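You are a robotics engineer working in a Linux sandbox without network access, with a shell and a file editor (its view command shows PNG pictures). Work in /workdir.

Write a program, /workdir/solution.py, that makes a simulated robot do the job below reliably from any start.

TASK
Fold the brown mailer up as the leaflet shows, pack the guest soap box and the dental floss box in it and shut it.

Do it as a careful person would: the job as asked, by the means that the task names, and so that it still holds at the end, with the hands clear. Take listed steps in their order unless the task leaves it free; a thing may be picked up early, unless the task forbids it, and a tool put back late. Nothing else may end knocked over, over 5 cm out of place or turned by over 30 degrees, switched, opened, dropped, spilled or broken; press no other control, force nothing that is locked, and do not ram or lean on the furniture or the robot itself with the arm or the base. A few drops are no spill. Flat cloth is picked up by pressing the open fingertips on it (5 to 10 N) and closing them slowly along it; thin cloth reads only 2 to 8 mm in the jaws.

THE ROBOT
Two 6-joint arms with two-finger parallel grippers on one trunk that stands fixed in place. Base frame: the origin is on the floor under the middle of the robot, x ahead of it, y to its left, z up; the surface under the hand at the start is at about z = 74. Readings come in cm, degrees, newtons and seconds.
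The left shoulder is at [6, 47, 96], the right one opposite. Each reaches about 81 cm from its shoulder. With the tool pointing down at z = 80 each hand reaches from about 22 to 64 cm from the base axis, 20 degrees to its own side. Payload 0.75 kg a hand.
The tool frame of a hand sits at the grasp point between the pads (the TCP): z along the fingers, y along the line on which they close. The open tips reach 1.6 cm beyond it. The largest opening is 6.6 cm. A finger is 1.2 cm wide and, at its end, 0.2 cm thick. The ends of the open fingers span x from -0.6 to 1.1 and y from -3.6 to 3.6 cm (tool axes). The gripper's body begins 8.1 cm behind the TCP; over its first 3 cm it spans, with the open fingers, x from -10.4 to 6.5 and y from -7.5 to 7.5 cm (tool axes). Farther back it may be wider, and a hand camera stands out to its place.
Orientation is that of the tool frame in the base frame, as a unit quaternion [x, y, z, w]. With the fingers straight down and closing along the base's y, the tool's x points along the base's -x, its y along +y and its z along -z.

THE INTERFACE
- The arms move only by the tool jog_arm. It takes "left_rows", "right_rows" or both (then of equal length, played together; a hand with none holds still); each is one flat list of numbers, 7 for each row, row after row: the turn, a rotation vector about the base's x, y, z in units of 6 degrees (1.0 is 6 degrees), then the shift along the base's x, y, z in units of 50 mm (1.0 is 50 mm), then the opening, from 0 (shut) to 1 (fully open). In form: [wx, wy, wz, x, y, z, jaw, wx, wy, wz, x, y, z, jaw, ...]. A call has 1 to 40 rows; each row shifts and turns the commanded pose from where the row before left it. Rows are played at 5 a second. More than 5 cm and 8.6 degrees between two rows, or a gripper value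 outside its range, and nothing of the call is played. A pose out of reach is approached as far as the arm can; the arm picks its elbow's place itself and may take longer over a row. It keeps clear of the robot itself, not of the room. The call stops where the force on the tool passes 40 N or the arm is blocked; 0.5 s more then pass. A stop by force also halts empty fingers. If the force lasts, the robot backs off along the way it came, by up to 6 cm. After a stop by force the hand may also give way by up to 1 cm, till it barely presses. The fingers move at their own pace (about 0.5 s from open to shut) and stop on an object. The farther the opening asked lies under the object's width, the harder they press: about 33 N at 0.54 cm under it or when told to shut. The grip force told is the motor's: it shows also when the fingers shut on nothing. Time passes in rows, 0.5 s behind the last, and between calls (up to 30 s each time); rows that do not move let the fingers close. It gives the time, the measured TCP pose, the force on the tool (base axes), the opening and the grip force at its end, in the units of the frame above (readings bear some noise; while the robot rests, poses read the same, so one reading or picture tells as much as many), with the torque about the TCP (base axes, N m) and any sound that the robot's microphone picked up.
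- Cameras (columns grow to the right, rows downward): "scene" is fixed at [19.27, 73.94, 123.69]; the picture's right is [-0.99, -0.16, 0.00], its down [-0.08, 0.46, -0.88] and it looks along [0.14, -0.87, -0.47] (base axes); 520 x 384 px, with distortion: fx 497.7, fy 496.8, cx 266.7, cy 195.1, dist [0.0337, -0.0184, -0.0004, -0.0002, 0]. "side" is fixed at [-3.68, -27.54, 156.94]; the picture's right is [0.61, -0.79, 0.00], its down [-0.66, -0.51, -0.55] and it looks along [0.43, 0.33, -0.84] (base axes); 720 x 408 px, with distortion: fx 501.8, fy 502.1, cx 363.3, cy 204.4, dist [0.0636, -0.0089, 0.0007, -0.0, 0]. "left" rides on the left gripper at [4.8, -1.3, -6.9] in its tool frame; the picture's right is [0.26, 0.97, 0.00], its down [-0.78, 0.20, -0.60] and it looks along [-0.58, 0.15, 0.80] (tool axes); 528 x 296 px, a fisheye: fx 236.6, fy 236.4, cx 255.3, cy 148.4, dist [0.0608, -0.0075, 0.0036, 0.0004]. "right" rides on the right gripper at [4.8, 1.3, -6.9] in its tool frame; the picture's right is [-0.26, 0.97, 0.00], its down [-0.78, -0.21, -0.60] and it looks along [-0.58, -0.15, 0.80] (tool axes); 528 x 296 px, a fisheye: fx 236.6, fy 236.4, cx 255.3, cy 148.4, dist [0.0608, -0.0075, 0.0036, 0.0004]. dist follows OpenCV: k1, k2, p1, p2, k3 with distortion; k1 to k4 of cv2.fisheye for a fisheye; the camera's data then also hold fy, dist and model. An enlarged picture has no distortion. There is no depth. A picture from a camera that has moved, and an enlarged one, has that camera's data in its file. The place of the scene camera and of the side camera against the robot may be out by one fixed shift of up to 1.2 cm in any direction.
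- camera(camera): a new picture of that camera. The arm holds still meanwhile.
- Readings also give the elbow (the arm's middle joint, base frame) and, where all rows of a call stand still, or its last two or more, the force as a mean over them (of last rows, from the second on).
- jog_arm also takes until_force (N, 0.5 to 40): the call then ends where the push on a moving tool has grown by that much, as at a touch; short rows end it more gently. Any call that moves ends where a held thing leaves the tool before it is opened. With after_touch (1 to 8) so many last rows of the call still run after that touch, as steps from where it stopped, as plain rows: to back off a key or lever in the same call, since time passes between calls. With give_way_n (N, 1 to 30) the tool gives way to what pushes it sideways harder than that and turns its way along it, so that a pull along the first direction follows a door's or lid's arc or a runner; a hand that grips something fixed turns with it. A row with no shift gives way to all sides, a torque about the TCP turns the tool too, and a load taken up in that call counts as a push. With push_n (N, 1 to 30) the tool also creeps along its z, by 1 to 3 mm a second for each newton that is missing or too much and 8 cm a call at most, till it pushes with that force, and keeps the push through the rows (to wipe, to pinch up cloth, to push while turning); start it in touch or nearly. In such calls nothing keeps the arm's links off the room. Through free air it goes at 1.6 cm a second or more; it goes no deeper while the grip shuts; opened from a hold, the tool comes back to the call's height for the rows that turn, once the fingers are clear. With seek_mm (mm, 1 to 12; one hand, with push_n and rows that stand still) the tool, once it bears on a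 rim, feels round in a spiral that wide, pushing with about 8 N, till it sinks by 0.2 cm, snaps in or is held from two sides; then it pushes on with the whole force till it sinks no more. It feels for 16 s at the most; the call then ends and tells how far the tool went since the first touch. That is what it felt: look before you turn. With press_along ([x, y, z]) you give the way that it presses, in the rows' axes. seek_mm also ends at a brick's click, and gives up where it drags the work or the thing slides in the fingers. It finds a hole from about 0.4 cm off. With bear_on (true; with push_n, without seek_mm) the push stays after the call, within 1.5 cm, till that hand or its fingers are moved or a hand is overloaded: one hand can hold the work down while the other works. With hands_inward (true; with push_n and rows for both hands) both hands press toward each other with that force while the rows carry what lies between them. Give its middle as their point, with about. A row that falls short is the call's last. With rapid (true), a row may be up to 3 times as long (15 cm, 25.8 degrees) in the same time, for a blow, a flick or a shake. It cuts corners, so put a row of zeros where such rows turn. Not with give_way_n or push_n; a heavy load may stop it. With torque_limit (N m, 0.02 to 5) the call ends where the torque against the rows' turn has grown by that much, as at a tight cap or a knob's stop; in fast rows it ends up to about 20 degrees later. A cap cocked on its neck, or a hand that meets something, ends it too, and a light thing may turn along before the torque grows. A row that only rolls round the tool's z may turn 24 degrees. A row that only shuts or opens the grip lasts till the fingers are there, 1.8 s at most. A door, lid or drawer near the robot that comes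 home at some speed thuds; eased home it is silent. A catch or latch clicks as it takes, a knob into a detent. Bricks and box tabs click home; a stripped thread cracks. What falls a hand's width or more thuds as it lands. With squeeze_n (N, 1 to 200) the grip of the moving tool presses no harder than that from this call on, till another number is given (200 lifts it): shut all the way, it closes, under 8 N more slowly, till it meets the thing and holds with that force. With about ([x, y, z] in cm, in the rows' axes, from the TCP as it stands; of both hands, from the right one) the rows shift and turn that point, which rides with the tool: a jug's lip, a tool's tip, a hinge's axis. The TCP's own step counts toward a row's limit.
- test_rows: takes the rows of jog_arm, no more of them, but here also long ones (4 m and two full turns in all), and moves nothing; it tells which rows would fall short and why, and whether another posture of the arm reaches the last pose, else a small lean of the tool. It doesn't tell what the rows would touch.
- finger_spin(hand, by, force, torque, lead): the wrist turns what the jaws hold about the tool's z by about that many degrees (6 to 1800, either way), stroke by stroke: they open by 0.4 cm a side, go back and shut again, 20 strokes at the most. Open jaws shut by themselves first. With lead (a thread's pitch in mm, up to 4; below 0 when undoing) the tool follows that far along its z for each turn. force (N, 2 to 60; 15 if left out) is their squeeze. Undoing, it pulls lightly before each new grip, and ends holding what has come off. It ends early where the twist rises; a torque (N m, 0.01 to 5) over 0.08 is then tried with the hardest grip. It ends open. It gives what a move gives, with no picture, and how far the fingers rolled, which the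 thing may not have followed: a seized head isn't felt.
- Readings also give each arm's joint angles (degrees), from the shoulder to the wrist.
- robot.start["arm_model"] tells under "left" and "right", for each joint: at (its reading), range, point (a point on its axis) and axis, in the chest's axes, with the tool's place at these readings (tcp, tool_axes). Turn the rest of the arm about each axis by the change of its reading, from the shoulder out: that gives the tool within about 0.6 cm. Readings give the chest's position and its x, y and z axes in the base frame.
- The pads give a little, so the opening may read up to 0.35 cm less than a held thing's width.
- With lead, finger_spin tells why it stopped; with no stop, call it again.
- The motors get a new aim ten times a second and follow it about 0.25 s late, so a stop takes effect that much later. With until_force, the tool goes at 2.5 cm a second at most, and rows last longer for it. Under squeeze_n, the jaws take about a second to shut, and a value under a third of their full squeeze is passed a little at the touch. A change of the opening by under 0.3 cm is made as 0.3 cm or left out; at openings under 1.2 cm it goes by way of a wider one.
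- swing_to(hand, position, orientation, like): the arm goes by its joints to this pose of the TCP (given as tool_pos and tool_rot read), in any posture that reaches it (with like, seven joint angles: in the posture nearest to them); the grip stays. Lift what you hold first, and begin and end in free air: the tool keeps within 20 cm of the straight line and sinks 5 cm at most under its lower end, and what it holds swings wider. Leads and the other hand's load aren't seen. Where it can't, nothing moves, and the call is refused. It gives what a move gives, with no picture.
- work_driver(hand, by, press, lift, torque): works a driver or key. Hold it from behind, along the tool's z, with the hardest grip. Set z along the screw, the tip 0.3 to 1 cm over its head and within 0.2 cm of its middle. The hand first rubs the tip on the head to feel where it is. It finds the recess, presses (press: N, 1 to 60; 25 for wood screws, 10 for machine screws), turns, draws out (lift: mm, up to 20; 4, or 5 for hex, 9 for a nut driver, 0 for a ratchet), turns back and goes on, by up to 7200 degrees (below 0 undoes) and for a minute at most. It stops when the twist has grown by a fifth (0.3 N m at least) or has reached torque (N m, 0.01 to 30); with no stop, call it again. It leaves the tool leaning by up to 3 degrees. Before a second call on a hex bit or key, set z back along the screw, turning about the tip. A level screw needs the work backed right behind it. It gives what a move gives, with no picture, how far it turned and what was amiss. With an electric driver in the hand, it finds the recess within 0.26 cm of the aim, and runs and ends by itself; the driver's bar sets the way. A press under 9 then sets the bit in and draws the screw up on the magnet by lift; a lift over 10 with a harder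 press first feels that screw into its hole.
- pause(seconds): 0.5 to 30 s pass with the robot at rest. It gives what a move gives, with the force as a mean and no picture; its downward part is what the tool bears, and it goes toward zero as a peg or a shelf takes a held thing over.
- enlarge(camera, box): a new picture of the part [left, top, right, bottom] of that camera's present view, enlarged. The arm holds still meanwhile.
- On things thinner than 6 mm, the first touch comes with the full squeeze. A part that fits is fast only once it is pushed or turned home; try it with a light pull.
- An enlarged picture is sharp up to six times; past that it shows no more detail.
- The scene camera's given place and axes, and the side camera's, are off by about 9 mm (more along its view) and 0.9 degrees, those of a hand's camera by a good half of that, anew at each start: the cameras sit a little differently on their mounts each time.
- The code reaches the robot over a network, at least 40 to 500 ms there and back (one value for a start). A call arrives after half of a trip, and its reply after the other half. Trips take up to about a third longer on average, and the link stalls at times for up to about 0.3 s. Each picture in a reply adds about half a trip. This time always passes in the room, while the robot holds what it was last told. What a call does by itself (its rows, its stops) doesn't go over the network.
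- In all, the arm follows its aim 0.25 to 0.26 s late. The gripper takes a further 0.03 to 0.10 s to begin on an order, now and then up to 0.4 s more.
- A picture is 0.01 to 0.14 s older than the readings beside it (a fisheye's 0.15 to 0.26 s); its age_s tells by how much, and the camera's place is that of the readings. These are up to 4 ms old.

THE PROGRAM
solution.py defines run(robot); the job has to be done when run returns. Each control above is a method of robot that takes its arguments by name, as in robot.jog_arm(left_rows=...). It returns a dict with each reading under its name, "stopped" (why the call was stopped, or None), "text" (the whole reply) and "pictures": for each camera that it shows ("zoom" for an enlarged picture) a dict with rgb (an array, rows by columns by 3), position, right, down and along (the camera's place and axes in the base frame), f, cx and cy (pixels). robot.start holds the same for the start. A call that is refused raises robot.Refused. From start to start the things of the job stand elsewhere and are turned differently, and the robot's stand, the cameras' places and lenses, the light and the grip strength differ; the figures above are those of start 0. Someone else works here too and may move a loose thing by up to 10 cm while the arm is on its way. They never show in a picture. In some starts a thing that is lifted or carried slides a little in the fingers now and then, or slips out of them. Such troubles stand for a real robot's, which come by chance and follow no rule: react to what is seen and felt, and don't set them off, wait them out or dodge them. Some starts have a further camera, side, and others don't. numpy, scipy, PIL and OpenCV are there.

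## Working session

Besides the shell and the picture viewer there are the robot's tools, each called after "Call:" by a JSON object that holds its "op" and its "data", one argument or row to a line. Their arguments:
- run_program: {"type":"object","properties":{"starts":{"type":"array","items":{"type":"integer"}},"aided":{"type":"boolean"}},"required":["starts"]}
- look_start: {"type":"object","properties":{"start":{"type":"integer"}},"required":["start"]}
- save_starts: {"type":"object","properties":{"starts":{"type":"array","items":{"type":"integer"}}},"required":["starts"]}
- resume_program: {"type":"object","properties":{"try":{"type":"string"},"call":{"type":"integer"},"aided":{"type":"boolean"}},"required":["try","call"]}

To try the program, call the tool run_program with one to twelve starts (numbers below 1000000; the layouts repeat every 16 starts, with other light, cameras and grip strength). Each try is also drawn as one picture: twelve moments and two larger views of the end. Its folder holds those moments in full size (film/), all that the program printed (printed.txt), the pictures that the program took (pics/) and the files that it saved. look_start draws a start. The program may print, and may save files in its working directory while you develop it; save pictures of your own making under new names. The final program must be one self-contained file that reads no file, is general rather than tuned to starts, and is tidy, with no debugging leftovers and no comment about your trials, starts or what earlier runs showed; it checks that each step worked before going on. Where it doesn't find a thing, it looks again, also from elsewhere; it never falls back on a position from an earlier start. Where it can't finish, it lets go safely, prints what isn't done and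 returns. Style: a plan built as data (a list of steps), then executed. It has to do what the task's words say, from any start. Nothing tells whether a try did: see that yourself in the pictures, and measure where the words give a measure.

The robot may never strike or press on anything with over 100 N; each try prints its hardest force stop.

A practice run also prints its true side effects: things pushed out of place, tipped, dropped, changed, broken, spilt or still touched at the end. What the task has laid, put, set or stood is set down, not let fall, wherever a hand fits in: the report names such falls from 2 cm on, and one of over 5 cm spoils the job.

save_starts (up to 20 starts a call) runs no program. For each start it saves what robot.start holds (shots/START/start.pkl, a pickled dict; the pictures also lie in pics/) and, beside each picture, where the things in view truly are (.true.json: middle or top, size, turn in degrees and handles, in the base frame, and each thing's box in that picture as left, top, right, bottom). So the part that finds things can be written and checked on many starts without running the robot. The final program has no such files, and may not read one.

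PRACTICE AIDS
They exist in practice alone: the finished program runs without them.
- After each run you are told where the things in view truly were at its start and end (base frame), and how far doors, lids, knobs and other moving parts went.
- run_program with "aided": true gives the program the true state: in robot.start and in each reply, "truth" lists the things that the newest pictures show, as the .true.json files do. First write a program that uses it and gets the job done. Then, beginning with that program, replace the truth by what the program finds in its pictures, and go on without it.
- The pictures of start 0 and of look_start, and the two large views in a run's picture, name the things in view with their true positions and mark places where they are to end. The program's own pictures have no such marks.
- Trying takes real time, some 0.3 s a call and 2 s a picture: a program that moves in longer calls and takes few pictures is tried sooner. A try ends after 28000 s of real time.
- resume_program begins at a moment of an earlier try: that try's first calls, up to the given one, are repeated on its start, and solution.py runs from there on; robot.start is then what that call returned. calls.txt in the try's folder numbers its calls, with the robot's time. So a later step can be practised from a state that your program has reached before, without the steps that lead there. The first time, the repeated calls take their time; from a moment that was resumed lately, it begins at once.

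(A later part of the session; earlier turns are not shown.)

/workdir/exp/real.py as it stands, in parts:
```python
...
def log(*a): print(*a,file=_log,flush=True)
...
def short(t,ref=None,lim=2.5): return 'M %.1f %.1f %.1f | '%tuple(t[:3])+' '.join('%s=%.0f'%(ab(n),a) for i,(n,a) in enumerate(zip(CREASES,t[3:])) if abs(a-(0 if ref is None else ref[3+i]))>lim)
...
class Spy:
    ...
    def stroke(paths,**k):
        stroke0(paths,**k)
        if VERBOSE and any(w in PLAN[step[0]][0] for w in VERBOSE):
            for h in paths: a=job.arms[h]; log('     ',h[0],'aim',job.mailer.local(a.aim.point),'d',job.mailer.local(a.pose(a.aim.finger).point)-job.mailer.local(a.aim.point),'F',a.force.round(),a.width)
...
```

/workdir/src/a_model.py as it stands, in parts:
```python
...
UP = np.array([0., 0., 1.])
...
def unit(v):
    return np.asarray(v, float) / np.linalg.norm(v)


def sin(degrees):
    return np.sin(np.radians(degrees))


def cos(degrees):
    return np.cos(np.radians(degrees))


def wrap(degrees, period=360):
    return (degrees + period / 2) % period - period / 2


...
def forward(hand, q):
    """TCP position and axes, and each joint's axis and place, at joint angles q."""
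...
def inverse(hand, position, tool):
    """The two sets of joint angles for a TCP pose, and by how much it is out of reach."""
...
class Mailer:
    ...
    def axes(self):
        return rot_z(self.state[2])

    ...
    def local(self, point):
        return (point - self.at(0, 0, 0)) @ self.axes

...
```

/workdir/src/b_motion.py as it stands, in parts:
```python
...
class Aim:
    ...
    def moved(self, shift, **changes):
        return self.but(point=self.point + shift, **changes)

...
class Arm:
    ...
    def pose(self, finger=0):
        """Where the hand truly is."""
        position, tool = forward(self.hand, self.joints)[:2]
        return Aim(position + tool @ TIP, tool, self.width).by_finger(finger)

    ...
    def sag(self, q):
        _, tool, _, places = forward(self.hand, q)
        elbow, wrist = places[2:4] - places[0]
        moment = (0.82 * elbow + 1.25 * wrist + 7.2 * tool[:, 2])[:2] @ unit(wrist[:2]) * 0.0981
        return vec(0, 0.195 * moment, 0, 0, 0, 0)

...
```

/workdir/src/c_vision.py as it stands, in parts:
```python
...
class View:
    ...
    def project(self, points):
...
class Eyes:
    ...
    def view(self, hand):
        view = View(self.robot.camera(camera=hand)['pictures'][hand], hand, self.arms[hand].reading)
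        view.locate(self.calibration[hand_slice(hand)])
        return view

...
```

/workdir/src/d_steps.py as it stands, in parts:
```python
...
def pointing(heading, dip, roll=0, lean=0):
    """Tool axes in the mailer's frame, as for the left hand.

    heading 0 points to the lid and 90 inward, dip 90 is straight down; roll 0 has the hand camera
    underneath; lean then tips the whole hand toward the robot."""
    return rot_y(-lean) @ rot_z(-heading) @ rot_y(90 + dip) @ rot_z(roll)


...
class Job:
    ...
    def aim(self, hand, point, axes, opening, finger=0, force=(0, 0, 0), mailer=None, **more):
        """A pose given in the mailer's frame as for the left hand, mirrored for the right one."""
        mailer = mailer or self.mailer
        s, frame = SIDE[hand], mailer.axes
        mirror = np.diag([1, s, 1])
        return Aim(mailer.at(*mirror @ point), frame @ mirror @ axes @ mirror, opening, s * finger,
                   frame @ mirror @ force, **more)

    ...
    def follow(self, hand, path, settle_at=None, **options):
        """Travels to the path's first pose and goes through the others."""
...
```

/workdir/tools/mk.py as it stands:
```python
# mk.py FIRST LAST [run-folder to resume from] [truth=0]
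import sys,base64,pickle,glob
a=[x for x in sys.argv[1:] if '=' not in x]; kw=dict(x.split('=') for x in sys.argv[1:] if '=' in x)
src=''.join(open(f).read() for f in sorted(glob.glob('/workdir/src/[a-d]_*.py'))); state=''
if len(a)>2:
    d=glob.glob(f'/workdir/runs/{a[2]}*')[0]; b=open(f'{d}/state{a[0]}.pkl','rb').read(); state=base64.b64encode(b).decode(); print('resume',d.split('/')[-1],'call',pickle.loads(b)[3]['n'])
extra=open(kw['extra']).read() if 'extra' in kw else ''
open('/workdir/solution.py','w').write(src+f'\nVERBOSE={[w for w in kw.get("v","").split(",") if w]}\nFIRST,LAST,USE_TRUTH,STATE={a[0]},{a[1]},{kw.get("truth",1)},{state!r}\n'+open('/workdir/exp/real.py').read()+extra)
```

Call:
{"op": "run_program", "data": {
  "starts": [12,1],
  "aided": true
}}

```text
start 12: the program ran to its end; ended at 99 s after 72 calls; force stops 0; side effects: order box is still touched; picture: runs/019_start12/film.png
truly, at the start (base frame, cm): brown mailer middle [34.1, -6.1, 74.1], turned -87.0 degrees; guest soap box middle [43.4, 26.5, 74.9], turned -142.0 degrees; brown mailer inside top [34.5, -6.0, 74.3], turned -87.0 degrees; dental floss box middle [46.2, -27.0, 74.8], turned 13.0 degrees; brown mailer right outer wall middle [34.7, -17.8, 74.1], turned to -0.0 degrees (shut 90.0, open 0.0); brown mailer right back ear middle [42.6, -16.3, 74.1], turned to 0.0 degrees (shut 90.0, open 0.0); brown mailer right wall top middle [34.9, -21.0, 74.1], turned to -0.0 degrees (shut 90.0, open 0.0); brown mailer right inner wall middle [35.1, -24.2, 74.1], turned to -0.0 degrees (shut 90.0, open 0.0); brown mailer right front ear middle [26.8, -17.2, 74.1], turned to -0.0 degrees (shut 90.0, open 0.0); brown mailer back wall middle [42.1, -5.6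, 74.1], turned to -0.0 degrees (shut 90.0, open 0.0); brown mailer right lid wing middle [50.6, -14.9, 74.1], turned to 0.0 degrees (shut 90.0, open 0.0); brown mailer left wall top middle [33.2, 8.9, 74.1], turned to -0.0 degrees (shut 90.0, open 0.0); brown mailer left outer wall middle [33.4, 5.7, 74.1], turned to -0.0 degrees (shut 90.0, open 0.0); brown mailer left inner wall middle [33.0, 12.0, 74.1], turned to -0.0 degrees (shut 90.0, open 0.0); brown mailer left back ear middle [41.4, 5.1, 74.1], turned to 0.0 degrees (shut 90.0, open 0.0); brown mailer front wall middle [26.1, -6.5, 74.1], turned to 0.0 degrees (shut 90.0, open 0.0)
truly, at the end (base frame, cm): brown mailer middle [33.5, -2.8, 74.1], turned -87.0 degrees; guest soap box middle [43.4, 26.5, 74.9], turned -142.0 degrees; brown mailer inside top [33.9, -2.8, 74.3], turned -87.0 degrees; dental floss box middle [46.2, -27.0, 74.8], turned 13.0 degrees; brown mailer right front ear middle [26.2, -14.0, 74.2], turned to 0.0 degrees (shut 90.0, open 0.0); brown mailer right outer wall middle [34.1, -14.6, 74.1], turned to 0.0 degrees (shut 90.0, open 0.0); brown mailer right wall top middle [34.3, -17.8, 74.2], turned to -0.0 degrees (shut 90.0, open 0.0); brown mailer left back ear middle [40.8, 8.3, 74.2], turned to 0.3 degrees (shut 90.0, open 0.0); brown mailer left wall top middle [32.7, 12.1, 74.2], turned to -0.0 degrees (shut 90.0, open 0.0); brown mailer left outer wall middle [32.9, 8.9, 74.2], turned to -0.0 degrees (shut 90.0, open 0.0); brown mailer left inner wall middle [32.5, 15.3, 74.2], turned to -0.0 degrees (shut 90.0, open 0.0); brown mailer front wall middle [25.5, -3.3, 74.2], turned to 0.0 degrees (shut 90.0, open 0.0); brown mailer right inner wall middle [34.5, -20.9,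 74.2], turned to -0.0 degrees (shut 90.0, open 0.0); brown mailer right back ear middle [42.0, -13.1, 74.2], turned to 0.0 degrees (shut 90.0, open 0.0); brown mailer left lid wing middle [48.9, 7.8, 74.2], turned to 0.0 degrees (shut 90.0, open 0.0); brown mailer back wall middle [41.5, -2.4, 74.2], turned to -0.0 degrees (shut 90.0, open 0.0)
truly, parts that move: brown mailer right outer wall turns from 90 (shut) to 0 (open) degrees: -0 at the start, -0 to -0 on the way, 0 at the end; brown mailer right back ear turns from 90 (shut) to 0 (open) degrees: 0 at the start, 0 to 0 on the way, 0 at the end; brown mailer right wall top turns from 90 (shut) to 0 (open) degrees: -0 at the start, -0 to -0 on the way, -0 at the end; brown mailer right inner wall turns from 90 (shut) to 0 (open) degrees: -0 at the start, -0 to -0 on the way, -0 at the end; brown mailer right front ear turns from 90 (shut) to 0 (open) degrees: -0 at the start, -0 to -0 on the way, 0 at the end; brown mailer back wall turns from 90 (shut) to 0 (open) degrees: -0 at the start, -0 to -0 on the way, -0 at the end; brown mailer right lid wing turns from 90 (shut) to 0 (open) degrees: 0 at the start, 0 to 0 on the way, 0 at the end; brown mailer left wall top turns from 90 (shut) to 0 (open) degrees: -0 at the start, -0 to -0 on the way, -0 at the end

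start 1: the program ran to its end; ended at 88 s after 72 calls; force stops 0; side effects: order box is still touched; picture: runs/019_start1/film.png
truly, at the start (base frame, cm): brown mailer middle [32.8, 1.0, 74.1], turned -114.0 degrees; guest soap box middle [45.9, 35.8, 74.9], turned 141.0 degrees; brown mailer inside top [33.2, 0.8, 74.3], turned -114.0 degrees; dental floss box middle [29.4, -27.3, 74.8], turned 27.0 degrees; brown mailer left front ear middle [30.0, 14.0, 74.1], turned to -0.0 degrees (shut 90.0, open 0.0); brown mailer left outer wall middle [37.7, 11.7, 74.1], turned to -0.0 degrees (shut 90.0, open 0.0); brown mailer right wall top middle [26.6, -12.7, 74.1], turned to -0.0 degrees (shut 90.0, open 0.0); brown mailer left wall top middle [39.0, 14.6, 74.1], turned to -0.0 degrees (shut 90.0, open 0.0); brown mailer right inner wall middle [25.3, -15.5, 74.1], turned to -0.0 degrees (shut 90.0, open 0.0); brown mailer right outer wall middle [27.9, -9.7, 74.1], turned to -0.0 degrees (shut 90.0, open 0.0); brown mailer left inner wall middle [40.3, 17.5, 74.1], turned to -0.0 degrees (shut 90.0, open 0.0); brown mailer right front ear middle [21.1, -5.5, 74.1], turned to -0.0 degrees (shut 90.0, open 0.0); brown mailer right back ear middle [35.5, -12.1, 74.1], turned to 0.0 degrees (shut 90.0, open 0.0); brown mailer front wall middle [25.5, 4.3, 74.1], turned to 0.0 degrees (shut 90.0, open 0.0); brown mailer left back ear middle [44.4, 7.5, 74.1], turned to 0.0 degrees (shut 90.0, open 0.0); brown mailer right lid wing middle [43.3, -14.6, 74.1], turned to 0.0 degrees (shut 90.0, open 0.0)
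truly, at the end (base frame, cm): brown mailer middle [33.2, -0.7, 74.1], turned -96.0 degrees; guest soap box middle [45.9, 35.8, 74.9], turned 141.0 degrees; brown mailer inside top [33.6, -0.7, 74.3], turned -96.0 degrees; dental floss box middle [29.4, -27.3, 74.8], turned 27.0 degrees; brown mailer right outer wall middle [31.9, -12.3, 74.2], turned to 0.0 degrees (shut 90.0, open 0.0); brown mailer right front ear middle [24.1, -10.5, 74.2], turned to 0.0 degrees (shut 90.0, open 0.0); brown mailer right wall top middle [31.5, -15.6, 74.2], turned to -0.0 degrees (shut 90.0, open 0.0); brown mailer left back ear middle [42.2, 9.2, 74.2], turned to 0.6 degrees (shut 90.0, open 0.0); brown mailer left wall top middle [34.8, 14.2, 74.2], turned to -0.0 degrees (shut 90.0, open 0.0); brown mailer left outer wall middle [34.5, 11.0, 74.2], turned to 0.0 degrees (shut 90.0, open 0.0); brown mailer left inner wall middle [35.1, 17.4, 74.2], turned to -0.0 degrees (shut 90.0, open 0.0); brown mailer front wall middle [25.2, 0.2, 74.2], turned to 0.0 degrees (shut 90.0, open 0.0); brown mailer right inner wall middle [31.2, -18.7, 74.2], turned to -0.0 degrees (shut 90.0, open 0.0); brown mailer right back ear middle [39.9, -12.2, 74.2], turned to 0.1 degrees (shut 90.0, open 0.0); brown mailer left lid wing middle [50.1, 7.4, 74.2], turned to 0.0 degrees (shut 90.0, open 0.0); brown mailer back wall middle [41.2, -1.5, 74.2], turned to -0.0 degrees (shut 90.0, open 0.0)
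truly, parts that move: brown mailer left front ear turns from 90 (shut) to 0 (open) degrees: -0 at the start, -0 to -0 on the way, 0 at the end; brown mailer left outer wall turns from 90 (shut) to 0 (open) degrees: -0 at the start, -0 to -0 on the way, 0 at the end; brown mailer right wall top turns from 90 (shut) to 0 (open) degrees: -0 at the start, -0 to -0 on the way, -0 at the end; brown mailer left wall top turns from 90 (shut) to 0 (open) degrees: -0 at the start, -0 to -0 on the way, -0 at the end; brown mailer right inner wall turns from 90 (shut) to 0 (open) degrees: -0 at the start, -0 to -0 on the way, -0 at the end; brown mailer right outer wall turns from 90 (shut) to 0 (open) degrees: -0 at the start, -0 to -0 on the way, 0 at the end; brown mailer left inner wall turns from 90 (shut) to 0 (open) degrees: -0 at the start, -0 to -0 on the way, -0 at the end; brown mailer right front ear turns from 90 (shut) to 0 (open) degrees: -0 at the start, -0 to -0 on the way, 0 at the end
```

```bash
cd /workdir && cat tools/log.sh; tools/log.sh 1; tools/log.sh 2
```

```text
#!/bin/bash
d=$(ls -d /workdir/runs/* | sort -t/ -k4 -n | tail -${1:-1} | head -1); echo $d; cat $d/log.txt | cut -c1-${2:-200}
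/workdir/runs/019_start12
0 ('survey',) t=0 call 0
   cal [35. -6.  4.] [33.98 -6.55  2.43] [34.1 -6.1  3. ] (np.float64(0.9048806555040969),)
[[ 1.02  0.1  -0.31 -0.42 -1.96 -0.99  0.74 -0.03  0.06  0.14  0.36  0.09]
 [-1.52 -0.27  0.18  1.34  1.96 -1.88  0.71  0.67 -0.27 -0.35  0.11 -0.27]]
1 ('drag', 33, -2, 0) t=32 call 31
   look c35 M 34.1 -6.1 3.0 |  
      err M -0.1 -0.5 -0.6 | 
2 ('flick_ear', 'left') t=44 call 38
      r aim [ 7.5  -4.    1.35] d [-0.06 -0.19  0.29] F [-5. -5.  4.] 0.0
      r aim [ 7.5  -4.    1.35] d [ 0.02 -0.01  0.02] F [-6. -6.  4.] 0.0
      r aim [ 7.5  -4.    0.55] d [-0.12 -0.25  0.05] F [-1. -3. 31.] 0.0
   look c47 M 33.5 -2.8 3.0 |  
      err M -0.0 -0.6 -0.6 | 
      l aim [ 7.5 14.1  0.9] d [ 0.05 -0.07  0.32] F [ 2. -1.  2.] 5.46
      l aim [ 7.5 14.1  0.9] d [-0.06 -0.01 -0.02] F [-5.  3.  2.] 5.46
      l aim [ 7.5 14.1 -0.5] d [-0.13 -0.1   0.64] F [-12.  10.  14.] 5.49
      l aim [ 7.5  13.1  -0.11] d [0.14 0.29 0.25] F [-7.  7.  4.] 5.49
      l aim [ 7.5  12.39 -0.01] d [0.2  0.88 0.15] F [-12.  16.  11.] 5.56
      l aim [ 7.5  13.14  3.29] d [-0.16  0.09 -0.22] F [ 8. -7. -4.] 5.46
3 ('twist_ear', 'left') t=69 call 55
   look c64 M 33.5 -2.8 3.0 |  
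      err M 0.1 -0.5 -0.9 | 
   wait c69 M 33.5 -2.8 3.0 |  
   end c72 M 33.5 -2.8 3.0 |  
/workdir/runs/019_start1
0 ('survey',) t=0 call 0
   cal [ 33.   2. -24.] [ 32.64   1.13 -24.92] [ 32.8   1.  -24. ] (np.float64(0.8830159347065683),)
[[ 1.61 -0.07  0.18 -4.03 -0.58  3.68 -0.   -0.28 -0.3  -0.46 -0.32 -0.37]
 [-0.99 -0.06 -0.1   1.78  1.51  0.68 -0.07 -0.16 -0.36  0.08 -0.14  0.09]]
1 ('drag', 33, -2, 0) t=27 call 31
   look c35 M 32.8 1.0 -24.0 |  
      err M -0.2 0.1 -1.0 | 
2 ('flick_ear', 'left') t=39 call 38
      r aim [ 7.5  -4.    1.35] d [-0.04 -0.13  0.14] F [-5. -6.  4.] 0.0
      r aim [ 7.5  -4.    0.55] d [-0.31 -0.27  0.1 ] F [-2. -5. 27.] 0.0
   look c46 M 33.1 -0.7 -6.0 |  
      err M -0.1 0.1 -0.6 | 
      l aim [ 7.5 14.1  0.9] d [-0.11  0.1   0.3 ] F [ 1. -1.  3.] 5.48
      l aim [ 7.5 14.1  0.9] d [-0.15  0.01  0.03] F [-6.  5.  2.] 5.48
      l aim [ 7.5 14.1 -0.5] d [-0.05 -0.1   0.68] F [-13.  11.  14.] 5.48
      l aim [ 7.5  13.1  -0.07] d [0.24 0.45 0.24] F [-8.  8.  5.] 5.48
      l aim [ 7.5  12.55  0.03] d [0.27 0.68 0.15] F [-8. 11.  5.] 5.51
      l aim [ 7.5  12.23  0.13] d [0.27 0.98 0.05] F [-11.  11.   7.] 5.51
      l aim [ 7.5  13.08  3.33] d [-0.06  0.03 -0.26] F [10. -6. -4.] 5.48
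3 ('twist_ear', 'left') t=61 call 55
   look c64 M 33.2 -0.7 -6.0 |  
      err M -0.1 0.3 -0.9 | 
   wait c69 M 33.2 -0.7 -6.0 |  
   end c72 M 33.2 -0.7 -6.0 |  
```

View /workdir/runs/019_start1/film.png

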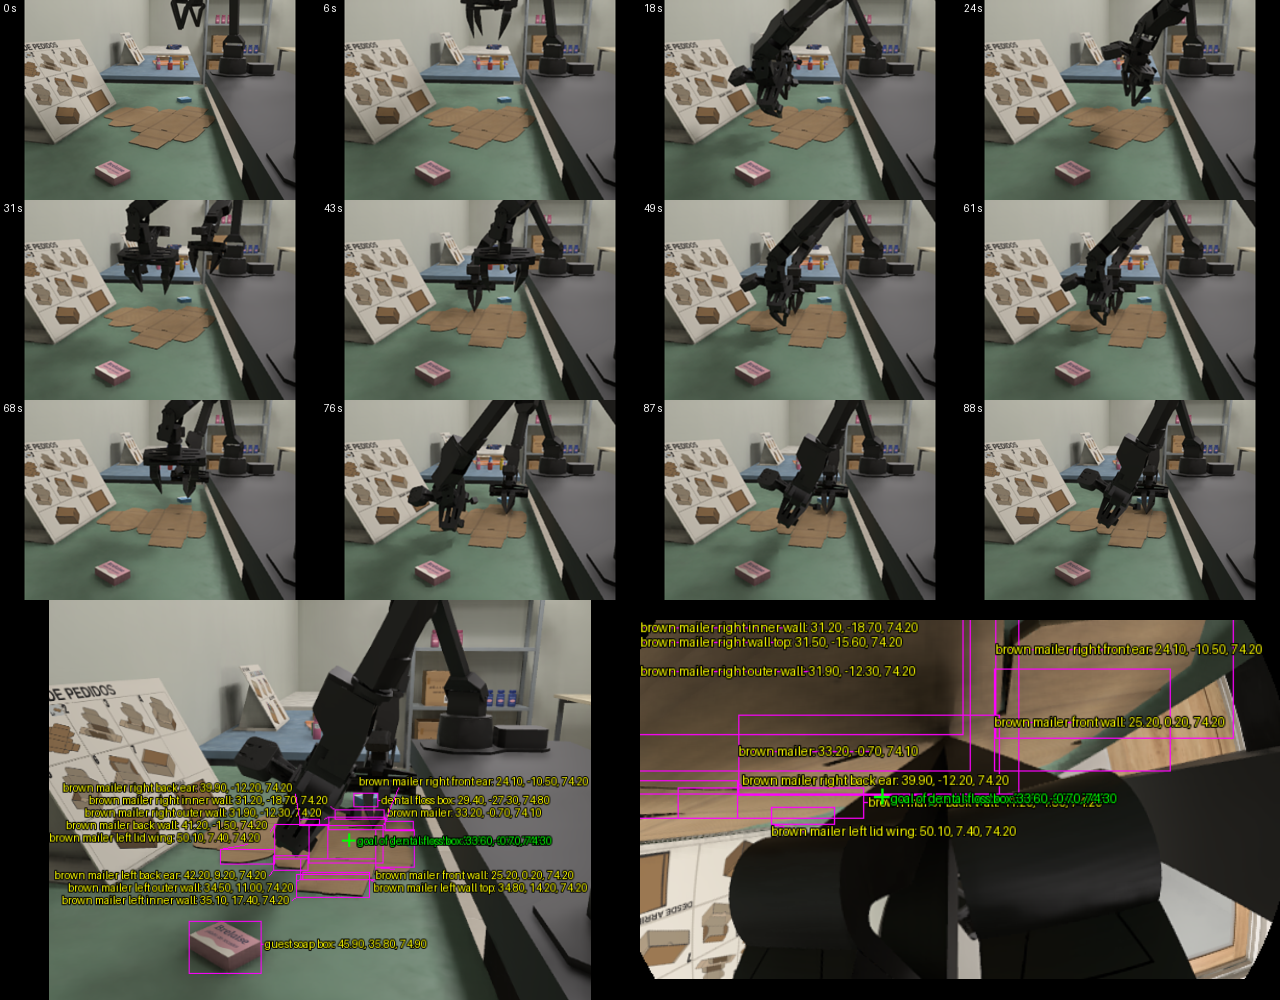

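```bash
cd /workdir && ls exp runs; cat runs/019_start1/calls.txt | sed -n 44,58p | cut -c1-250
```

```text
exp:
base0.py
e1.py
e2.py
e3.py
e4.py
e5.py
e6.py
fits.pkl
geo.py
kin.py
real.py
x1.py

runs:
002_start12
003_start12
004_start12
005_start12
006_start7
007_start1
008_start1
009_start1
010_start1
011_start1
012_start1
013_start12
013_start23
014_start12
015_start1
015_start12
016_start1
016_start12
017_start12
018_start1
018_start12
019_start1
019_start12
44 46.2 s pause
45 46.3 s camera
46 46.4 s camera
47 49.2 s jog_arm
48 50.2 s jog_arm
49 51.0 s jog_arm
50 52.1 s jog_arm
51 53.1 s jog_arm
52 54.0 s jog_arm
53 55.0 s jog_arm
54 60.0 s jog_arm
55 61.0 s pause
56 62.8 s jog_arm
57 65.6 s jog_arm
58 67.8 s jog_arm
```

```bash
cd /workdir && for f in e2 e3 e4 x1; do echo "== $f"; cat exp/$f.py | cut -c1-220; done; for r in 004 005 006 007 008; do echo == $r; cat runs/$r*/log.txt runs/$r*/printed.txt 2>/dev/null | cut -c1-170 | head -24; done
```

```text
== e2
def run(robot):
    b=Bot(robot); o,M=mframe(b)
    def W(p,R,j=None,n=1): return (o+M@np.array(p,float)-M@R@TIP,M@R,j,n)
    def tip(h): p,R=b.pose(h); return M.T@(p+R@TIP-o)
    def sh(h,t): print(t,h[0],'tip',tip(h),'cmd',M.T@(b.cmd[h][0]+b.cmd[h][1]@TIP-o),'F',b.r[h+'_wrist_force'],'w',b.r[h+'_grip_width'])
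    def look(t,P=(0,-15,3),half=9):
        b.zoom('scene',o+M@np.array(P,float),half); b.angles(t)
    RL=frame([0,-0.6,-1],[0,1,0]); RR=frame([0,1,-1],[0,1,0])
    # left works, right holds
    RL=frame([0,-1,-1],[0,1,0]); RR=frame([0,0.6,-1],[0,1,0])
    b.go(left=[W([2.5,23.5,4],RL,0)],right=[W([0,-4,4],RR,0)])
    for z in[1,0.5,0,-0.5,-1.0]:
        b.go(left=[W([2.5,23.5,z],RL)],right=[W([0,-4,z],RR)],step=1); sh('left','dn'); sh('right','dn')
        if z in(1,0,-1): look('dn',(2.5,22,1),3.5)
    b.go(left=[W([2.5,23.5,-0.4],RL),W([2.5,19.5,-0.4],RL)],step=0.7); sh('left','in'); look('in',(2.5,22,1),3.5)
    for v,z in[(19.5,0.7),(19.3,2),(18.5,4),(16,6.5),(12,8),(8.8,9)]:
        b.go(left=[W([2.5,v,z],RL)],step=0.7); sh('left','up'); look('up',(0,v,z),7)
    b.go(left=[W([2.5,24,9],RL)],step=2); look('rel',(0,14,3),10)
    robot.pause(seconds=10); look('rel10',(0,14,3),10)
== e3
def run(robot):
    x=X(robot); RR=frame([0,0.6,-1],[0,1,0])
    x.t['left']=np.array([0.25,-3.3,1.6])
    x.go(right=[([0,-4,4],RR,0)]); x.go(right=[([0,-4,-0.9],RR,0)],step=1)
    for el in(70,55,40):
        R=frame(dirv(-90,el),[0,1,0]); x.t['left']=np.array([0.25,3.3,1.6])
        x.go(left=[([-2.5,23,4],R,1)])
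        x.go(left=[([-2.5,23,-0.6],R)],step=1); x.sh('left','dn'); x.hand('left','dn',2.5)
        x.go(left=[([-2.5,19.3,-0.5],R)],step=0.6); x.sh('left','in'); x.hand('left','in',2.5)
        x.go(left=[([-2.5,19.3,1.0],R)],step=0.3); x.sh('left','up'); x.hand('left','up',2.5)
        x.go(left=[([-2.5,19.3,2.0],R)],step=0.3); x.sh('left','up'); x.hand('left','up')
        x.go(left=[([-2.5,24,2.0],R)],step=1); x.look('rel',(0,16,1),8)
== e4
def run(robot):
    x=X(robot)
    R=frame(dirv(-90,35),[0,1,0])
    def push(a):
        t=np.radians(a)
        x.go(left=[([0,8.8,4.5],R),([0,8.8+4.5*np.cos(t),4.5*np.sin(t)+0.3],R)],step=2); x.sh('left','push'); x.look('push',(0,8,4),10,'side')
    def rel():
        x.go(left=[([0,8.8,4.5],R),([0,14,4],R)],step=2); x.look('rel',(0,8,4),10,'side')
    push(150); rel(); push(150); rel()
    push(150); robot.pause(seconds=20); rel()
    push(170); rel()
    push(100); rel()
== x1

def flick(self, hand, hinge, out, length, posture, angle=50):
    spy=self.arms.robot
    def at(radius, degrees, lift=0.0, push=0.0, **more):
        along, axes = vec(*out, 0) * cos(degrees) + UP * sin(degrees), posture(degrees)
        point = vec(*hinge, lift + 0.5 * abs(axes[2, 0])) + radius * along
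        return self.aim(hand, point, axes, 5.5, 1, -push * along, **more)
    path = [at(length + 0.9, 0, 3), at(length + 0.8, 0, 0.9), at(length + 0.7, 0, -0.45, rows=3), at(length - 0.8, 0, -0.3, rows=4)]
    path += [at(length - 0.1, a, 0, 7 - a / 12, pace=0.4) for a in np.linspace(angle / 6, angle, 6)]
    path+=[at(length + 1.2, angle - 15, 0.3)]
    self.travel({hand:path})
    for i,p in enumerate(path[1:]):
        self.arms.stroke({hand:[p]})
        if i==0: self.arms.settle(hand)
        a=self.arms[hand]; log(i,'aim',self.mailer.local(p.point),'tip',self.mailer.local(a.pose(p.finger).point),'F',a.force,a.width)
        if i in(1,2,3,8): spy.camera(camera=hand); spy.peek('',False)
    a=self.arms[OTHER[hand]]; log('pin',self.mailer.local(a.aim.point),self.mailer.local(a.pose().point),a.force)
Job.flick=flick
== 004
clock: 1.6
left_tool_pos: [34.57, 28.13, 109.01]
left_tool_rot: [0.001, 1.0, 0.004, -0.007]
left_wrist_force: [6.4, -4.4, 3.6]
left_wrist_torque: [-0.16, -0.11, 0.03]
left_grip_width: 6.61
left_gripper_force: 0.1
left_joint angles: [33.4, -2.3, 0.0, 87.1, 0.0, 96.3, 33.3]
left_elbow: [9.9, 44.4, 126.19]
right_tool_pos: [38.33, -36.34, 109.87]
right_tool_rot: [0.0, 1.0, -0.006, -0.014]
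right_wrist_force: [-0.2, 0.0, -4.6]
right_wrist_torque: [0.0, -0.22, -0.01]
right_grip_width: 6.61
right_gripper_force: 0.0
right_joint angles: [18.3, -2.0, 0.0, 85.1, -0.1, 98.8, 18.2]
right_elbow: [10.6, -45.51, 126.19]
left joints allow a turn about the tool's z of: [200.0, -140.0]
right joints allow a turn about the tool's z of: [150.0, -190.0]
chest position: [-0.01, -0.01, 95.99]
chest axes: [[1.0, 0.0, 0.0], [0.0, 1.0, 0.0], [0.0, 0.0, 1.0]]
dict_keys(['stopped', 'text', 'clock', 'left_tool_pos', 'left_tool_rot', 'left_wrist_force', 'left_wrist_torque', 'left_grip_width', 'left_gripper_force', 'left_joint ang
{'position': array([ 12.43, -76.61, 106.42]), 'right': array([ 0.9075, -0.42  ,  0.    ]), 'down': array([-0.0967, -0.2089, -0.9732]), 'along': array([ 0.4088,  0.8831, -
{'position': array([ 12.43, -76.61, 106.42]), 'right': array([ 0.9075, -0.42  ,  0.    ]), 'down': array([-0.0967, -0.2089, -0.9732]), 'along': array([ 0.4088,  0.8831, -
== 005
 l t=2.8 p [ 30.21  39.86 100.56] e [ 0.21 -0.14  0.56] r [-0.3  0.1 -0.2] F [5.8, -1.7, 2.3] w 6.61 q [16.1, -19.1, 0.0, 120.2, 0.4, 79.0, 15.8]
 r t=2.8 p [ 35.09 -34.98  95.05] e [0.09 0.02 0.05] r [0.  0.5 0.1] F [6.2, 3.0, -0.3] w 6.61 q [22.4, -4.0, 0.0, 116.2, 0.1, 68.3, 22.2]
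 r t=7.6 p [ 32.06 -34.82  98.22] e [0.06 0.18 0.22] r [-0.  -0.2  0.1] F [6.3, 3.3, -0.4] w 0.0 q [25.1, -11.4, 0.0, 117.6, -0.1, 73.7, 50.1]
 r t=12.1 p [ 31.83 -35.03  98.36] e [-0.17 -0.03  0.36] r [ 0.8  1.3 -0.2] F [-5.9, -2.0, -3.0] w 0.0 q [24.0, -11.3, 0.0, 117.3, 1.3, 74.9, -40.9]
 r t=14.7 p [ 31.84 -35.05  98.37] e [-0.16 -0.05  0.37] r [ 0.6  1.2 -0.2] F [-2.4, -1.0, -0.3] w 6.58 q [24.1, -11.3, 0.0, 117.3, 1.1, 75.0, -40.8]
 r t=18.2 p [ 34.59 -12.4   80.17] e [-0.41 -0.4   0.17] r [-0.2  0.  -0.1] F [-4.3, -4.7, 3.4] w 0.0 q [42.0, 25.9, 0.0, 112.3, 41.2, 30.0, 7.9]
 r t=19.1 p [ 34.74 -12.29  80.17] e [-0.41 -0.29  0.17] r [ 0.  -0.1 -0.2] F [-5.0, -4.2, 3.3] w 0.0 q [42.0, 26.0, 0.0, 112.1, 41.5, 29.9, 7.9]
 r t=20.0 p [ 34.9  -12.14  80.23] e [-0.4  -0.14  0.23] r [ 0.1 -0.3 -0.3] F [-5.2, -5.1, 2.3] w 0.0 q [42.0, 26.1, 0.0, 111.7, 41.4, 29.9, 8.0]
 r t=20.9 p [ 35.06 -12.23  80.28] e [-0.39 -0.23  0.28] r [ 0.1 -0.3 -0.3] F [-6.3, -5.8, 1.3] w 0.0 q [41.7, 26.2, 0.0, 111.5, 41.2, 30.1, 8.0]
 r t=21.8 p [ 35.16 -12.19  80.32] e [-0.44 -0.19  0.32] r [ 0.1 -0.3 -0.2] F [-5.3, -3.8, 1.2] w 0.0 q [41.7, 26.2, 0.0, 111.2, 41.0, 30.3, 8.1]
 r t=22.7 p [ 35.16 -12.19  80.32] e [-0.29 -0.19  0.32] r [ 0.1 -0.3 -0.2] F [-1.9, -2.0, 2.1] w 0.0 q [41.7, 26.3, 0.0, 111.2, 41.0, 30.3, 8.1]
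 r t=23.5 p [ 35.16 -12.17  80.32] e [-0.14 -0.17  0.32] r [ 0.1 -0.3 -0.3] F [-1.6, -0.9, 2.0] w 0.0 q [41.7, 26.3, 0.0, 111.2, 41.1, 30.3, 8.1]
 r t=24.4 p [ 35.19 -12.14  80.34] e [ 0.04 -0.14  0.34] r [ 0.3 -0.3 -0.4] F [1.4, 1.0, 2.6] w 0.0 q [41.7, 26.3, 0.0, 111.2, 41.2, 30.2, 8.1]
 r t=25.3 p [ 35.12 -12.18  80.25] e [ 0.12 -0.18  0.25] r [ 0.1 -0.2 -0.5] F [2.5, 2.2, 1.9] w 0.0 q [41.8, 26.3, 0.0, 111.4, 41.3, 30.1, 8.1]
 r t=26.2 p [ 34.9  -12.12  80.16] e [ 0.05 -0.12  0.16] r [ 0.  -0.2 -0.3] F [3.4, 2.3, 0.0] w 0.0 q [42.0, 26.3, 0.0, 111.6, 41.4, 30.0, 8.1]
 r t=27.1 p [ 34.72 -12.23  80.02] e [ 0.02 -0.23  0.02] r [-0.1 -0.  -0.5] F [4.9, 2.3, -0.4] w 0.0 q [42.1, 26.3, 0.0, 111.9, 41.5, 29.8, 8.1]
 r t=28.0 p [ 34.6  -12.16  80.02] e [-0.1  -0.31  0.02] r [-0.1 -0.  -0.4] F [5.0, 3.2, -0.8] w 0.0 q [42.2, 26.3, 0.0, 112.0, 41.5, 29.8, 8.2]
 r t=28.9 p [ 34.49 -12.08  80.  ] e [-0.21 -0.38  0.  ] r [-0.2  0.2 -0.5] F [0.2, -0.9, -1.0] w 0.0 q [42.4, 26.3, 0.0, 112.0, 41.4, 29.8, 8.6]
 r t=29.8 p [ 34.37 -11.96  79.99] e [-0.33 -0.41 -0.01] r [-0.2  0.3 -0.4] F [-0.8, -1.9, -1.0] w 0.0 q [42.7, 26.3, 0.0, 112.0, 41.3, 29.8, 8.9]
 r t=30.7 p [ 34.33 -11.8   80.08] e [-0.37 -0.4   0.08] r [-0.2  0.2 -0.5] F [-3.6, -3.8, 1.9] w 0.0 q [42.9, 26.3, 0.0, 111.8, 41.0, 29.8, 9.5]
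 r t=31.6 p [ 34.33 -11.78  80.09] e [-0.37 -0.23  0.09] r [-0.2  0.1 -0.3] F [1.1, -0.5, 0.4] w 0.0 q [42.9, 26.3, 0.0, 111.7, 41.0, 29.8, 9.3]
 r t=32.5 p [ 34.38 -11.82  80.08] e [-0.32 -0.12  0.08] r [-0.2  0.1 -0.2] F [2.5, 1.2, -0.7] w 0.0 q [42.8, 26.3, 0.0, 111.7, 41.1, 29.8, 9.0]
 r t=33.4 p [ 34.49 -11.9   80.08] e [-0.21 -0.05  0.08] r [-0.1  0.1 -0.2] F [2.6, 3.2, -0.2] w 0.0 q [42.6, 26.3, 0.0, 111.8, 41.3, 29.8, 8.7]
 r t=34.3 p [ 34.46 -11.97  80.06] e [-0.24  0.03  0.06] r [-0.1  0.1 -0.2] F [3.5, 4.2, 0.1] w 0.0 q [42.6, 26.3, 0.0, 111.9, 41.4, 29.8, 8.5]
== 006
dn l tip [ 1.96 23.79  1.52] cmd [ 2.5 23.5  1. ] F [-5.0, 1.7, 4.7] w 0.0
dn r tip [-0.09 -4.14  1.44] cmd [-0. -4.  1.] F [-0.3, -1.4, 2.6] w 0.0
dn M [30.2, -1.9, 74.1] -87.0 0 {}
dn l tip [ 2.05 23.75  1.07] cmd [ 2.5 23.5  0.5] F [-4.9, 1.7, 3.9] w 0.0
dn r tip [-0.19 -4.3   0.76] cmd [-0.  -4.   0.5] F [-2.5, -3.1, 4.2] w 0.0
dn l tip [ 2.05 23.74  0.49] cmd [ 2.5 23.5  0. ] F [-4.1, 1.2, 4.0] w 0.0
dn r tip [-0.22 -4.33  0.24] cmd [-0. -4.  0.] F [-3.2, -3.0, 3.7] w 0.0
dn M [30.2, -1.9, 74.1] -87.0 0 {}
dn l tip [ 2.07 23.75  0.16] cmd [ 2.5 23.5 -0.5] F [-5.0, 3.3, 8.3] w 0.0
dn r tip [-0.18 -4.21  0.14] cmd [-0.  -4.  -0.5] F [-3.0, -6.1, 8.9] w 0.0
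dn l tip [ 2.11 23.74  0.12] cmd [ 2.5 23.5 -1. ] F [-9.9, 12.9, 26.0] w 0.0
dn r tip [-0.05 -3.99  0.11] cmd [-0. -4. -1.] F [-4.5, -9.2, 16.8] w 0.0
dn M [30.4, -1.5, 74.1] -87.0 0 {}
in l tip [ 2.65 20.78  0.24] cmd [ 2.5 19.5 -0.4] F [-10.4, 18.8, 21.2] w 0.0
in M [30.4, -1.4, 74.1] -87.0 0 {}
up l tip [ 2.68 20.75  0.25] cmd [ 2.5 19.5  0.7] F [1.1, 7.5, -6.9] w 0.0
up M [30.4, -1.4, 74.1] -87.0 0 {}
up l tip [ 2.12 19.61  1.89] cmd [ 2.5 19.3  2. ] F [1.9, -1.2, -6.2] w 0.0
up M [30.4, -1.4, 74.1] -87.0 0 {}
up l tip [ 1.83 18.98  3.68] cmd [ 2.5 18.5  4. ] F [-0.1, 1.8, -5.9] w 0.0
up M [30.4, -1.4, 74.1] -87.0 0 {}
up l tip [ 1.86 16.51  6.07] cmd [ 2.5 16.   6.5] F [-0.5, 1.5, -5.2] w 0.0
up M [30.5, -1.4, 74.1] -87.0 0 {}
up l tip [ 2.02 12.57  7.65] cmd [ 2.5 12.   8. ] F [-1.9, 2.0, -2.3] w 0.0
== 007
dn l tip [-2.66 23.1   0.33] cmd [-2.5 23.  -0.6] F [-3.3, 4.2, 15.2] w 6.56
dn M [33.2, 1.6, 74.1] -115.0 0 {}
in l tip [-2.44 22.68  0.36] cmd [-2.5 19.3 -0.5] F [-6.6, 19.4, 21.0] w 6.59
in M [33.2, 1.6, 74.1] -115.0 0 {}
up l tip [-2.73 21.7   0.36] cmd [-2.5 19.3  1. ] F [5.4, 6.2, -3.8] w 6.59
up M [33.1, 1.6, 74.1] -114.0 0 {}
up l tip [-2.87 21.64  1.05] cmd [-2.5 19.3  2. ] F [5.3, 5.3, -5.9] w 6.59
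up M [33.1, 1.6, 74.1] -114.0 0 {'low': 2.1, 'lwt': 1.5, 'liw': 1.2}
rel M [33.1, 1.6, 74.1] -114.0 0 {'lwt': 1.2, 'liw': 1.3}
dn l tip [-2.6  23.11  0.62] cmd [-2.5 23.  -0.6] F [-6.0, 5.5, 22.2] w 6.48
dn M [33.1, 1.6, 74.1] -114.0 0 {'lwt': 1.2, 'liw': 1.3}
  STOP stopped in row 7 (left hand): the force on the tool passed its limit at 46 N (the readings are from after the stop); the commanded pose is now the measured one
  TXT stops so far: 1, the hardest at 46 N
  TXT stopped in row 7 (left hand): the force on the tool passed its limit at 46 N (the readings are from after the stop); the commanded pose is now the measured one
in l tip [-2.49 22.93  0.67] cmd [-2.49 22.93  0.67] F [-0.1, 4.5, 9.5] w 6.56
in M [33.1, 1.7, 74.1] -114.0 0 {'lwt': 1.2, 'liw': 1.3}
  TXT stops so far: 1, the hardest at 46 N
up l tip [-2.78 19.93  0.76] cmd [-2.5 19.3  1. ] F [-3.1, 3.6, 0.6] w 6.59
up M [32.9, 1.3, 74.1] -112.0 0 {'low': 6.0, 'lwt': 3.3, 'liw': 2.8}
  TXT stops so far: 1, the hardest at 46 N
up l tip [-3.07 19.73  1.  ] cmd [-2.5 19.3  2. ] F [0.9, -0.3, -5.8] w 6.59
up M [32.8, 1.2, 74.2] -112.0 0 {'low': 6.8, 'lwt': 3.3, 'liw': 2.9}
  TXT stops so far: 1, the hardest at 46 N
rel M [32.8, 1.2, 74.1] -112.0 0 {'low': 0.8, 'lwt': 1.3, 'liw': 1.3}
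== 008
dn l tip [-2.73 22.6   0.75] cmd [-2.  22.5  0. ] F [-12.2, 7.0, 18.5] w 6.48
in l tip [-2.18 21.83  0.81] cmd [-2.  20.   0.6] F [-1.7, 7.7, 7.0] w 6.59
in M [33.1, 1.6, 74.1] -114.0 0 {}
up l tip [-2.78 19.99  1.26] cmd [-2. 20.  2.] F [4.2, -1.6, -5.9] w 6.59
up M [33.1, 1.6, 74.1] -114.0 0 {}
in l tip [-0.69 20.12  1.3 ] cmd [-1.  16.   1.5] F [-1.8, 13.8, 4.0] w 6.59
in2 M [32.7, 0.0, 74.1] -113.0 0 {'lwt': 1.2, 'liw': 1.8}
a M [32.7, 0.0, 74.1] -113.0 0 {'lwt': 0.8, 'liw': 1.0}
push l tip [-0.29 13.56  4.78] cmd [-0.  13.3  4.5] F [-1.6, 1.1, 3.7] w 0.0
push M [32.7, 0.0, 74.1] -113.0 0 {'lwt': 0.8, 'liw': 1.0}
rel M [32.7, 0.0, 74.1] -113.0 0 {'lwt': 0.8, 'liw': 1.0}
push l tip [-0.47 10.6   4.19] cmd [-0.   10.44  4.5 ] F [3.5, -1.3, -2.0] w 0.0
push M [32.7, 0.0, 74.1] -113.0 0 {'lwt': 0.8, 'liw': 1.0}
rel M [32.7, 0.0, 74.1] -113.0 0 {'lwt': 0.8, 'liw': 1.0}
push l tip [-0.63  9.01  4.14] cmd [0.  8.8 4.5] F [0.2, 0.1, -2.1] w 0.0
push M [32.7, 0.0, 74.1] -113.0 0 {'lwt': 0.8, 'liw': 1.0}
rel M [32.7, 0.0, 74.1] -113.0 0 {'lwt': 0.8, 'liw': 0.9}
push l tip [-0.69  6.69  4.19] cmd [-0.    6.4   4.46] F [-3.0, 4.1, 1.1] w 0.0
push M [32.7, 0.0, 74.1] -113.0 0 {'lwt': 0.8, 'liw': 0.9}
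rel M [32.7, 0.0, 74.1] -113.0 0 {'lwt': 0.8, 'liw': 0.9}
push l tip [-0.5   5.12  2.92] cmd [0.   4.64 2.7 ] F [-5.5, 4.8, 6.4] w 0.0
push M [32.7, 0.0, 74.1] -113.0 0 {}
rel M [32.7, 0.0, 74.1] -113.0 0 {}
wait M [32.7, 0.0, 74.1] -113.0 0 {}
```

```bash
cd /workdir && cat > exp/x2.py <<'EOF'

def jlog(job,hand,tag='',pic=True):
    a=job.arms[hand]; spy=job.arms.robot; f=a.aim.finger
    qc=min(inverse(hand,*a.command)[0],key=lambda q:np.abs(wrap(q-a.reading)).sum())
    r=spy.last; p,tool,axes,places=forward(hand,a.reading)
    tau=-(np.cross(axes,(p-places)/100)@a.force+axes@np.array(r[hand+'_wrist_torque']))
    log(tag,'aim',job.mailer.local(a.aim.point),'tip',job.mailer.local(a.pose(f).point),'F',(a.force@job.mailer.axes).round(),'dq',wrap(qc+a.sag(a.reading)-a.reading),'tau',tau.round(1))
    if pic:
        v=job.eyes.view(hand); u,w=v.project(a.pose(f).point); u=int(np.clip(u,48,480)); w=int(np.clip(w,27,269)); spy.enlarge(camera=hand,box=[u-48,w-27,u+48,w+27]); log('        ',short(spy.true.state,lim=0.9))
_note=Spy.note
def note(s,r):
    _note(s,r)
    if 'left_wrist_torque' in r: s.last={k:v for k,v in r.items() if 'torque' in k}
Spy.note=note
def flick(self, hand, edge, heading, length, angle=50):
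        arm = self.arms[hand]
        touch = self.aim(hand, (*edge, 0), pointing(heading, 68, -90), 5.5, 1)
        ahead = unit(touch.axes[:, 2] * (1, 1, 0))
        self.follow(hand, [touch.moved(-0.9 * ahead + lift * UP, rows=2) for lift in (3, 0.9, -0.5)], 1)
        jlog(self,hand,'down')
        touch = touch.moved((arm.pose(touch.finger).point - touch.point) * UP)
        reached = -0.9
        for lift in (-0.25, -0.15, -0.05, 0.05):
            self.arms.stroke({hand: [touch.moved((reached + 1) * ahead + lift * UP, rows=2)]})
            jlog(self,hand,'push')
            before, reached = reached, (arm.pose(touch.finger).point - touch.point) @ ahead
            if reached > 0.45 or (reached > -0.35 and reached - before < 0.2):
                break
        for a in (0,3,6,10,15,22):
            along = ahead * cos(a) - UP * sin(a)
            self.arms.stroke({hand:[touch.moved((length + min(reached, 0.8)) * ahead - (length - 0.3) * along - 0.4 * (a == 0) * UP,
                                    force=(9 - a / 9) * along, pace=0.4)]})
            jlog(self,hand,'up%d'%a)
Job.flick=flick
EOF
python3 tools/mk.py 2 2 019_start1 extra=exp/x2.py; sed -n 1,8p tools/mk.py | grep glob
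```

```text
resume 019_start1 call 38
import sys,base64,pickle,glob
src=''.join(open(f).read() for f in sorted(glob.glob('/workdir/src/[a-d]_*.py'))); state=''
    d=glob.glob(f'/workdir/runs/{a[2]}*')[0]; b=open(f'{d}/state{a[0]}.pkl','rb').read(); state=base64.b64encode(b).decode(); print('resume',d.split('/')[-1],'call',pickle.loads(b)[3]['n'])
```

Call:
{"op": "resume_program", "data": {
  "try": "019_start1",
  "call": 38,
  "aided": true
}}

```text
start 1: the program ran to its end; ended at 63 s after 44 calls; force stops 0; side effects: order box back is still touched; picture: runs/020_start1/film.png
truly, at the start (base frame, cm): brown mailer middle [32.8, 1.0, 74.1], turned -114.0 degrees; guest soap box middle [45.9, 35.8, 74.9], turned 141.0 degrees; brown mailer inside top [33.2, 0.8, 74.3], turned -114.0 degrees; dental floss box middle [29.4, -27.3, 74.8], turned 27.0 degrees; brown mailer left front ear middle [30.0, 14.0, 74.1], turned to -0.0 degrees (shut 90.0, open 0.0); brown mailer left outer wall middle [37.7, 11.7, 74.1], turned to -0.0 degrees (shut 90.0, open 0.0); brown mailer right wall top middle [26.6, -12.7, 74.1], turned to -0.0 degrees (shut 90.0, open 0.0); brown mailer left wall top middle [39.0, 14.6, 74.1], turned to -0.0 degrees (shut 90.0, open 0.0); brown mailer right inner wall middle [25.3, -15.5, 74.1], turned to -0.0 degrees (shut 90.0, open 0.0); brown mailer right outer wall middle [27.9, -9.7, 74.1], turned to -0.0 degrees (shut 90.0, open 0.0); brown mailer left inner wall middle [40.3, 17.5, 74.1], turned to -0.0 degrees (shut 90.0, open 0.0); brown mailer right front ear middle [21.1, -5.5, 74.1], turned to -0.0 degrees (shut 90.0, open 0.0); brown mailer right back ear middle [35.5, -12.1, 74.1], turned to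 0.0 degrees (shut 90.0, open 0.0); brown mailer front wall middle [25.5, 4.3, 74.1], turned to 0.0 degrees (shut 90.0, open 0.0); brown mailer left back ear middle [44.4, 7.5, 74.1], turned to 0.0 degrees (shut 90.0, open 0.0); brown mailer right lid wing middle [43.3, -14.6, 74.1], turned to 0.0 degrees (shut 90.0, open 0.0)
truly, at the end (base frame, cm): brown mailer middle [33.2, -0.7, 74.2], turned -96.0 degrees; guest soap box middle [45.9, 35.8, 74.9], turned 141.0 degrees; brown mailer inside top [33.6, -0.7, 74.3], turned -96.0 degrees; dental floss box middle [29.4, -27.3, 74.8], turned 27.0 degrees; brown mailer left back ear middle [42.2, 9.2, 74.2], turned to 1.2 degrees (shut 90.0, open 0.0); brown mailer right back ear middle [39.9, -12.2, 74.2], turned to 0.0 degrees (shut 90.0, open 0.0); brown mailer back wall middle [41.2, -1.5, 74.1], turned to -0.0 degrees (shut 90.0, open 0.0); brown mailer left outer wall middle [34.5, 11.0, 74.2], turned to 0.0 degrees (shut 90.0, open 0.0); brown mailer left lid wing middle [50.1, 7.3, 74.2], turned to 0.0 degrees (shut 90.0, open 0.0); brown mailer right lid wing middle [48.0, -12.2, 74.2], turned to 0.1 degrees (shut 90.0, open 0.0); brown mailer left wall top middle [34.8, 14.2, 74.2], turned to 0.0 degrees (shut 90.0, open 0.0); brown mailer lid middle [49.0, -2.4, 74.1], turned to 0.0 degrees (shut 90.0, open 0.0); brown mailer right outer wall middle [31.9, -12.3, 74.2], turned to 0.0 degrees (shut 90.0, open 0.0); brown mailer left inner wall middle [35.2, 17.4, 74.2], turned to 0.0 degrees (shut 90.0, open 0.0); brown mailer right wall top middle [31.5, -15.6, 74.2], turned to 0.0 degrees (shut 90.0, open 0.0); brown mailer right inner wall middle [31.2, -18.7, 74.2], turned to 0.0 degrees (shut 90.0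, open 0.0)
truly, parts that move: brown mailer left front ear turns from 90 (shut) to 0 (open) degrees: -0 at the start, -0 to -0 on the way, 0 at the end; brown mailer left outer wall turns from 90 (shut) to 0 (open) degrees: -0 at the start, -0 to -0 on the way, 0 at the end; brown mailer right wall top turns from 90 (shut) to 0 (open) degrees: -0 at the start, -0 to -0 on the way, 0 at the end; brown mailer left wall top turns from 90 (shut) to 0 (open) degrees: -0 at the start, -0 to -0 on the way, 0 at the end; brown mailer right inner wall turns from 90 (shut) to 0 (open) degrees: -0 at the start, -0 to -0 on the way, 0 at the end; brown mailer right outer wall turns from 90 (shut) to 0 (open) degrees: -0 at the start, -0 to -0 on the way, 0 at the end; brown mailer left inner wall turns from 90 (shut) to 0 (open) degrees: -0 at the start, -0 to -0 on the way, 0 at the end; brown mailer right front ear turns from 90 (shut) to 0 (open) degrees: -0 at the start, -0 to -0 on the way, 0 at the end
```

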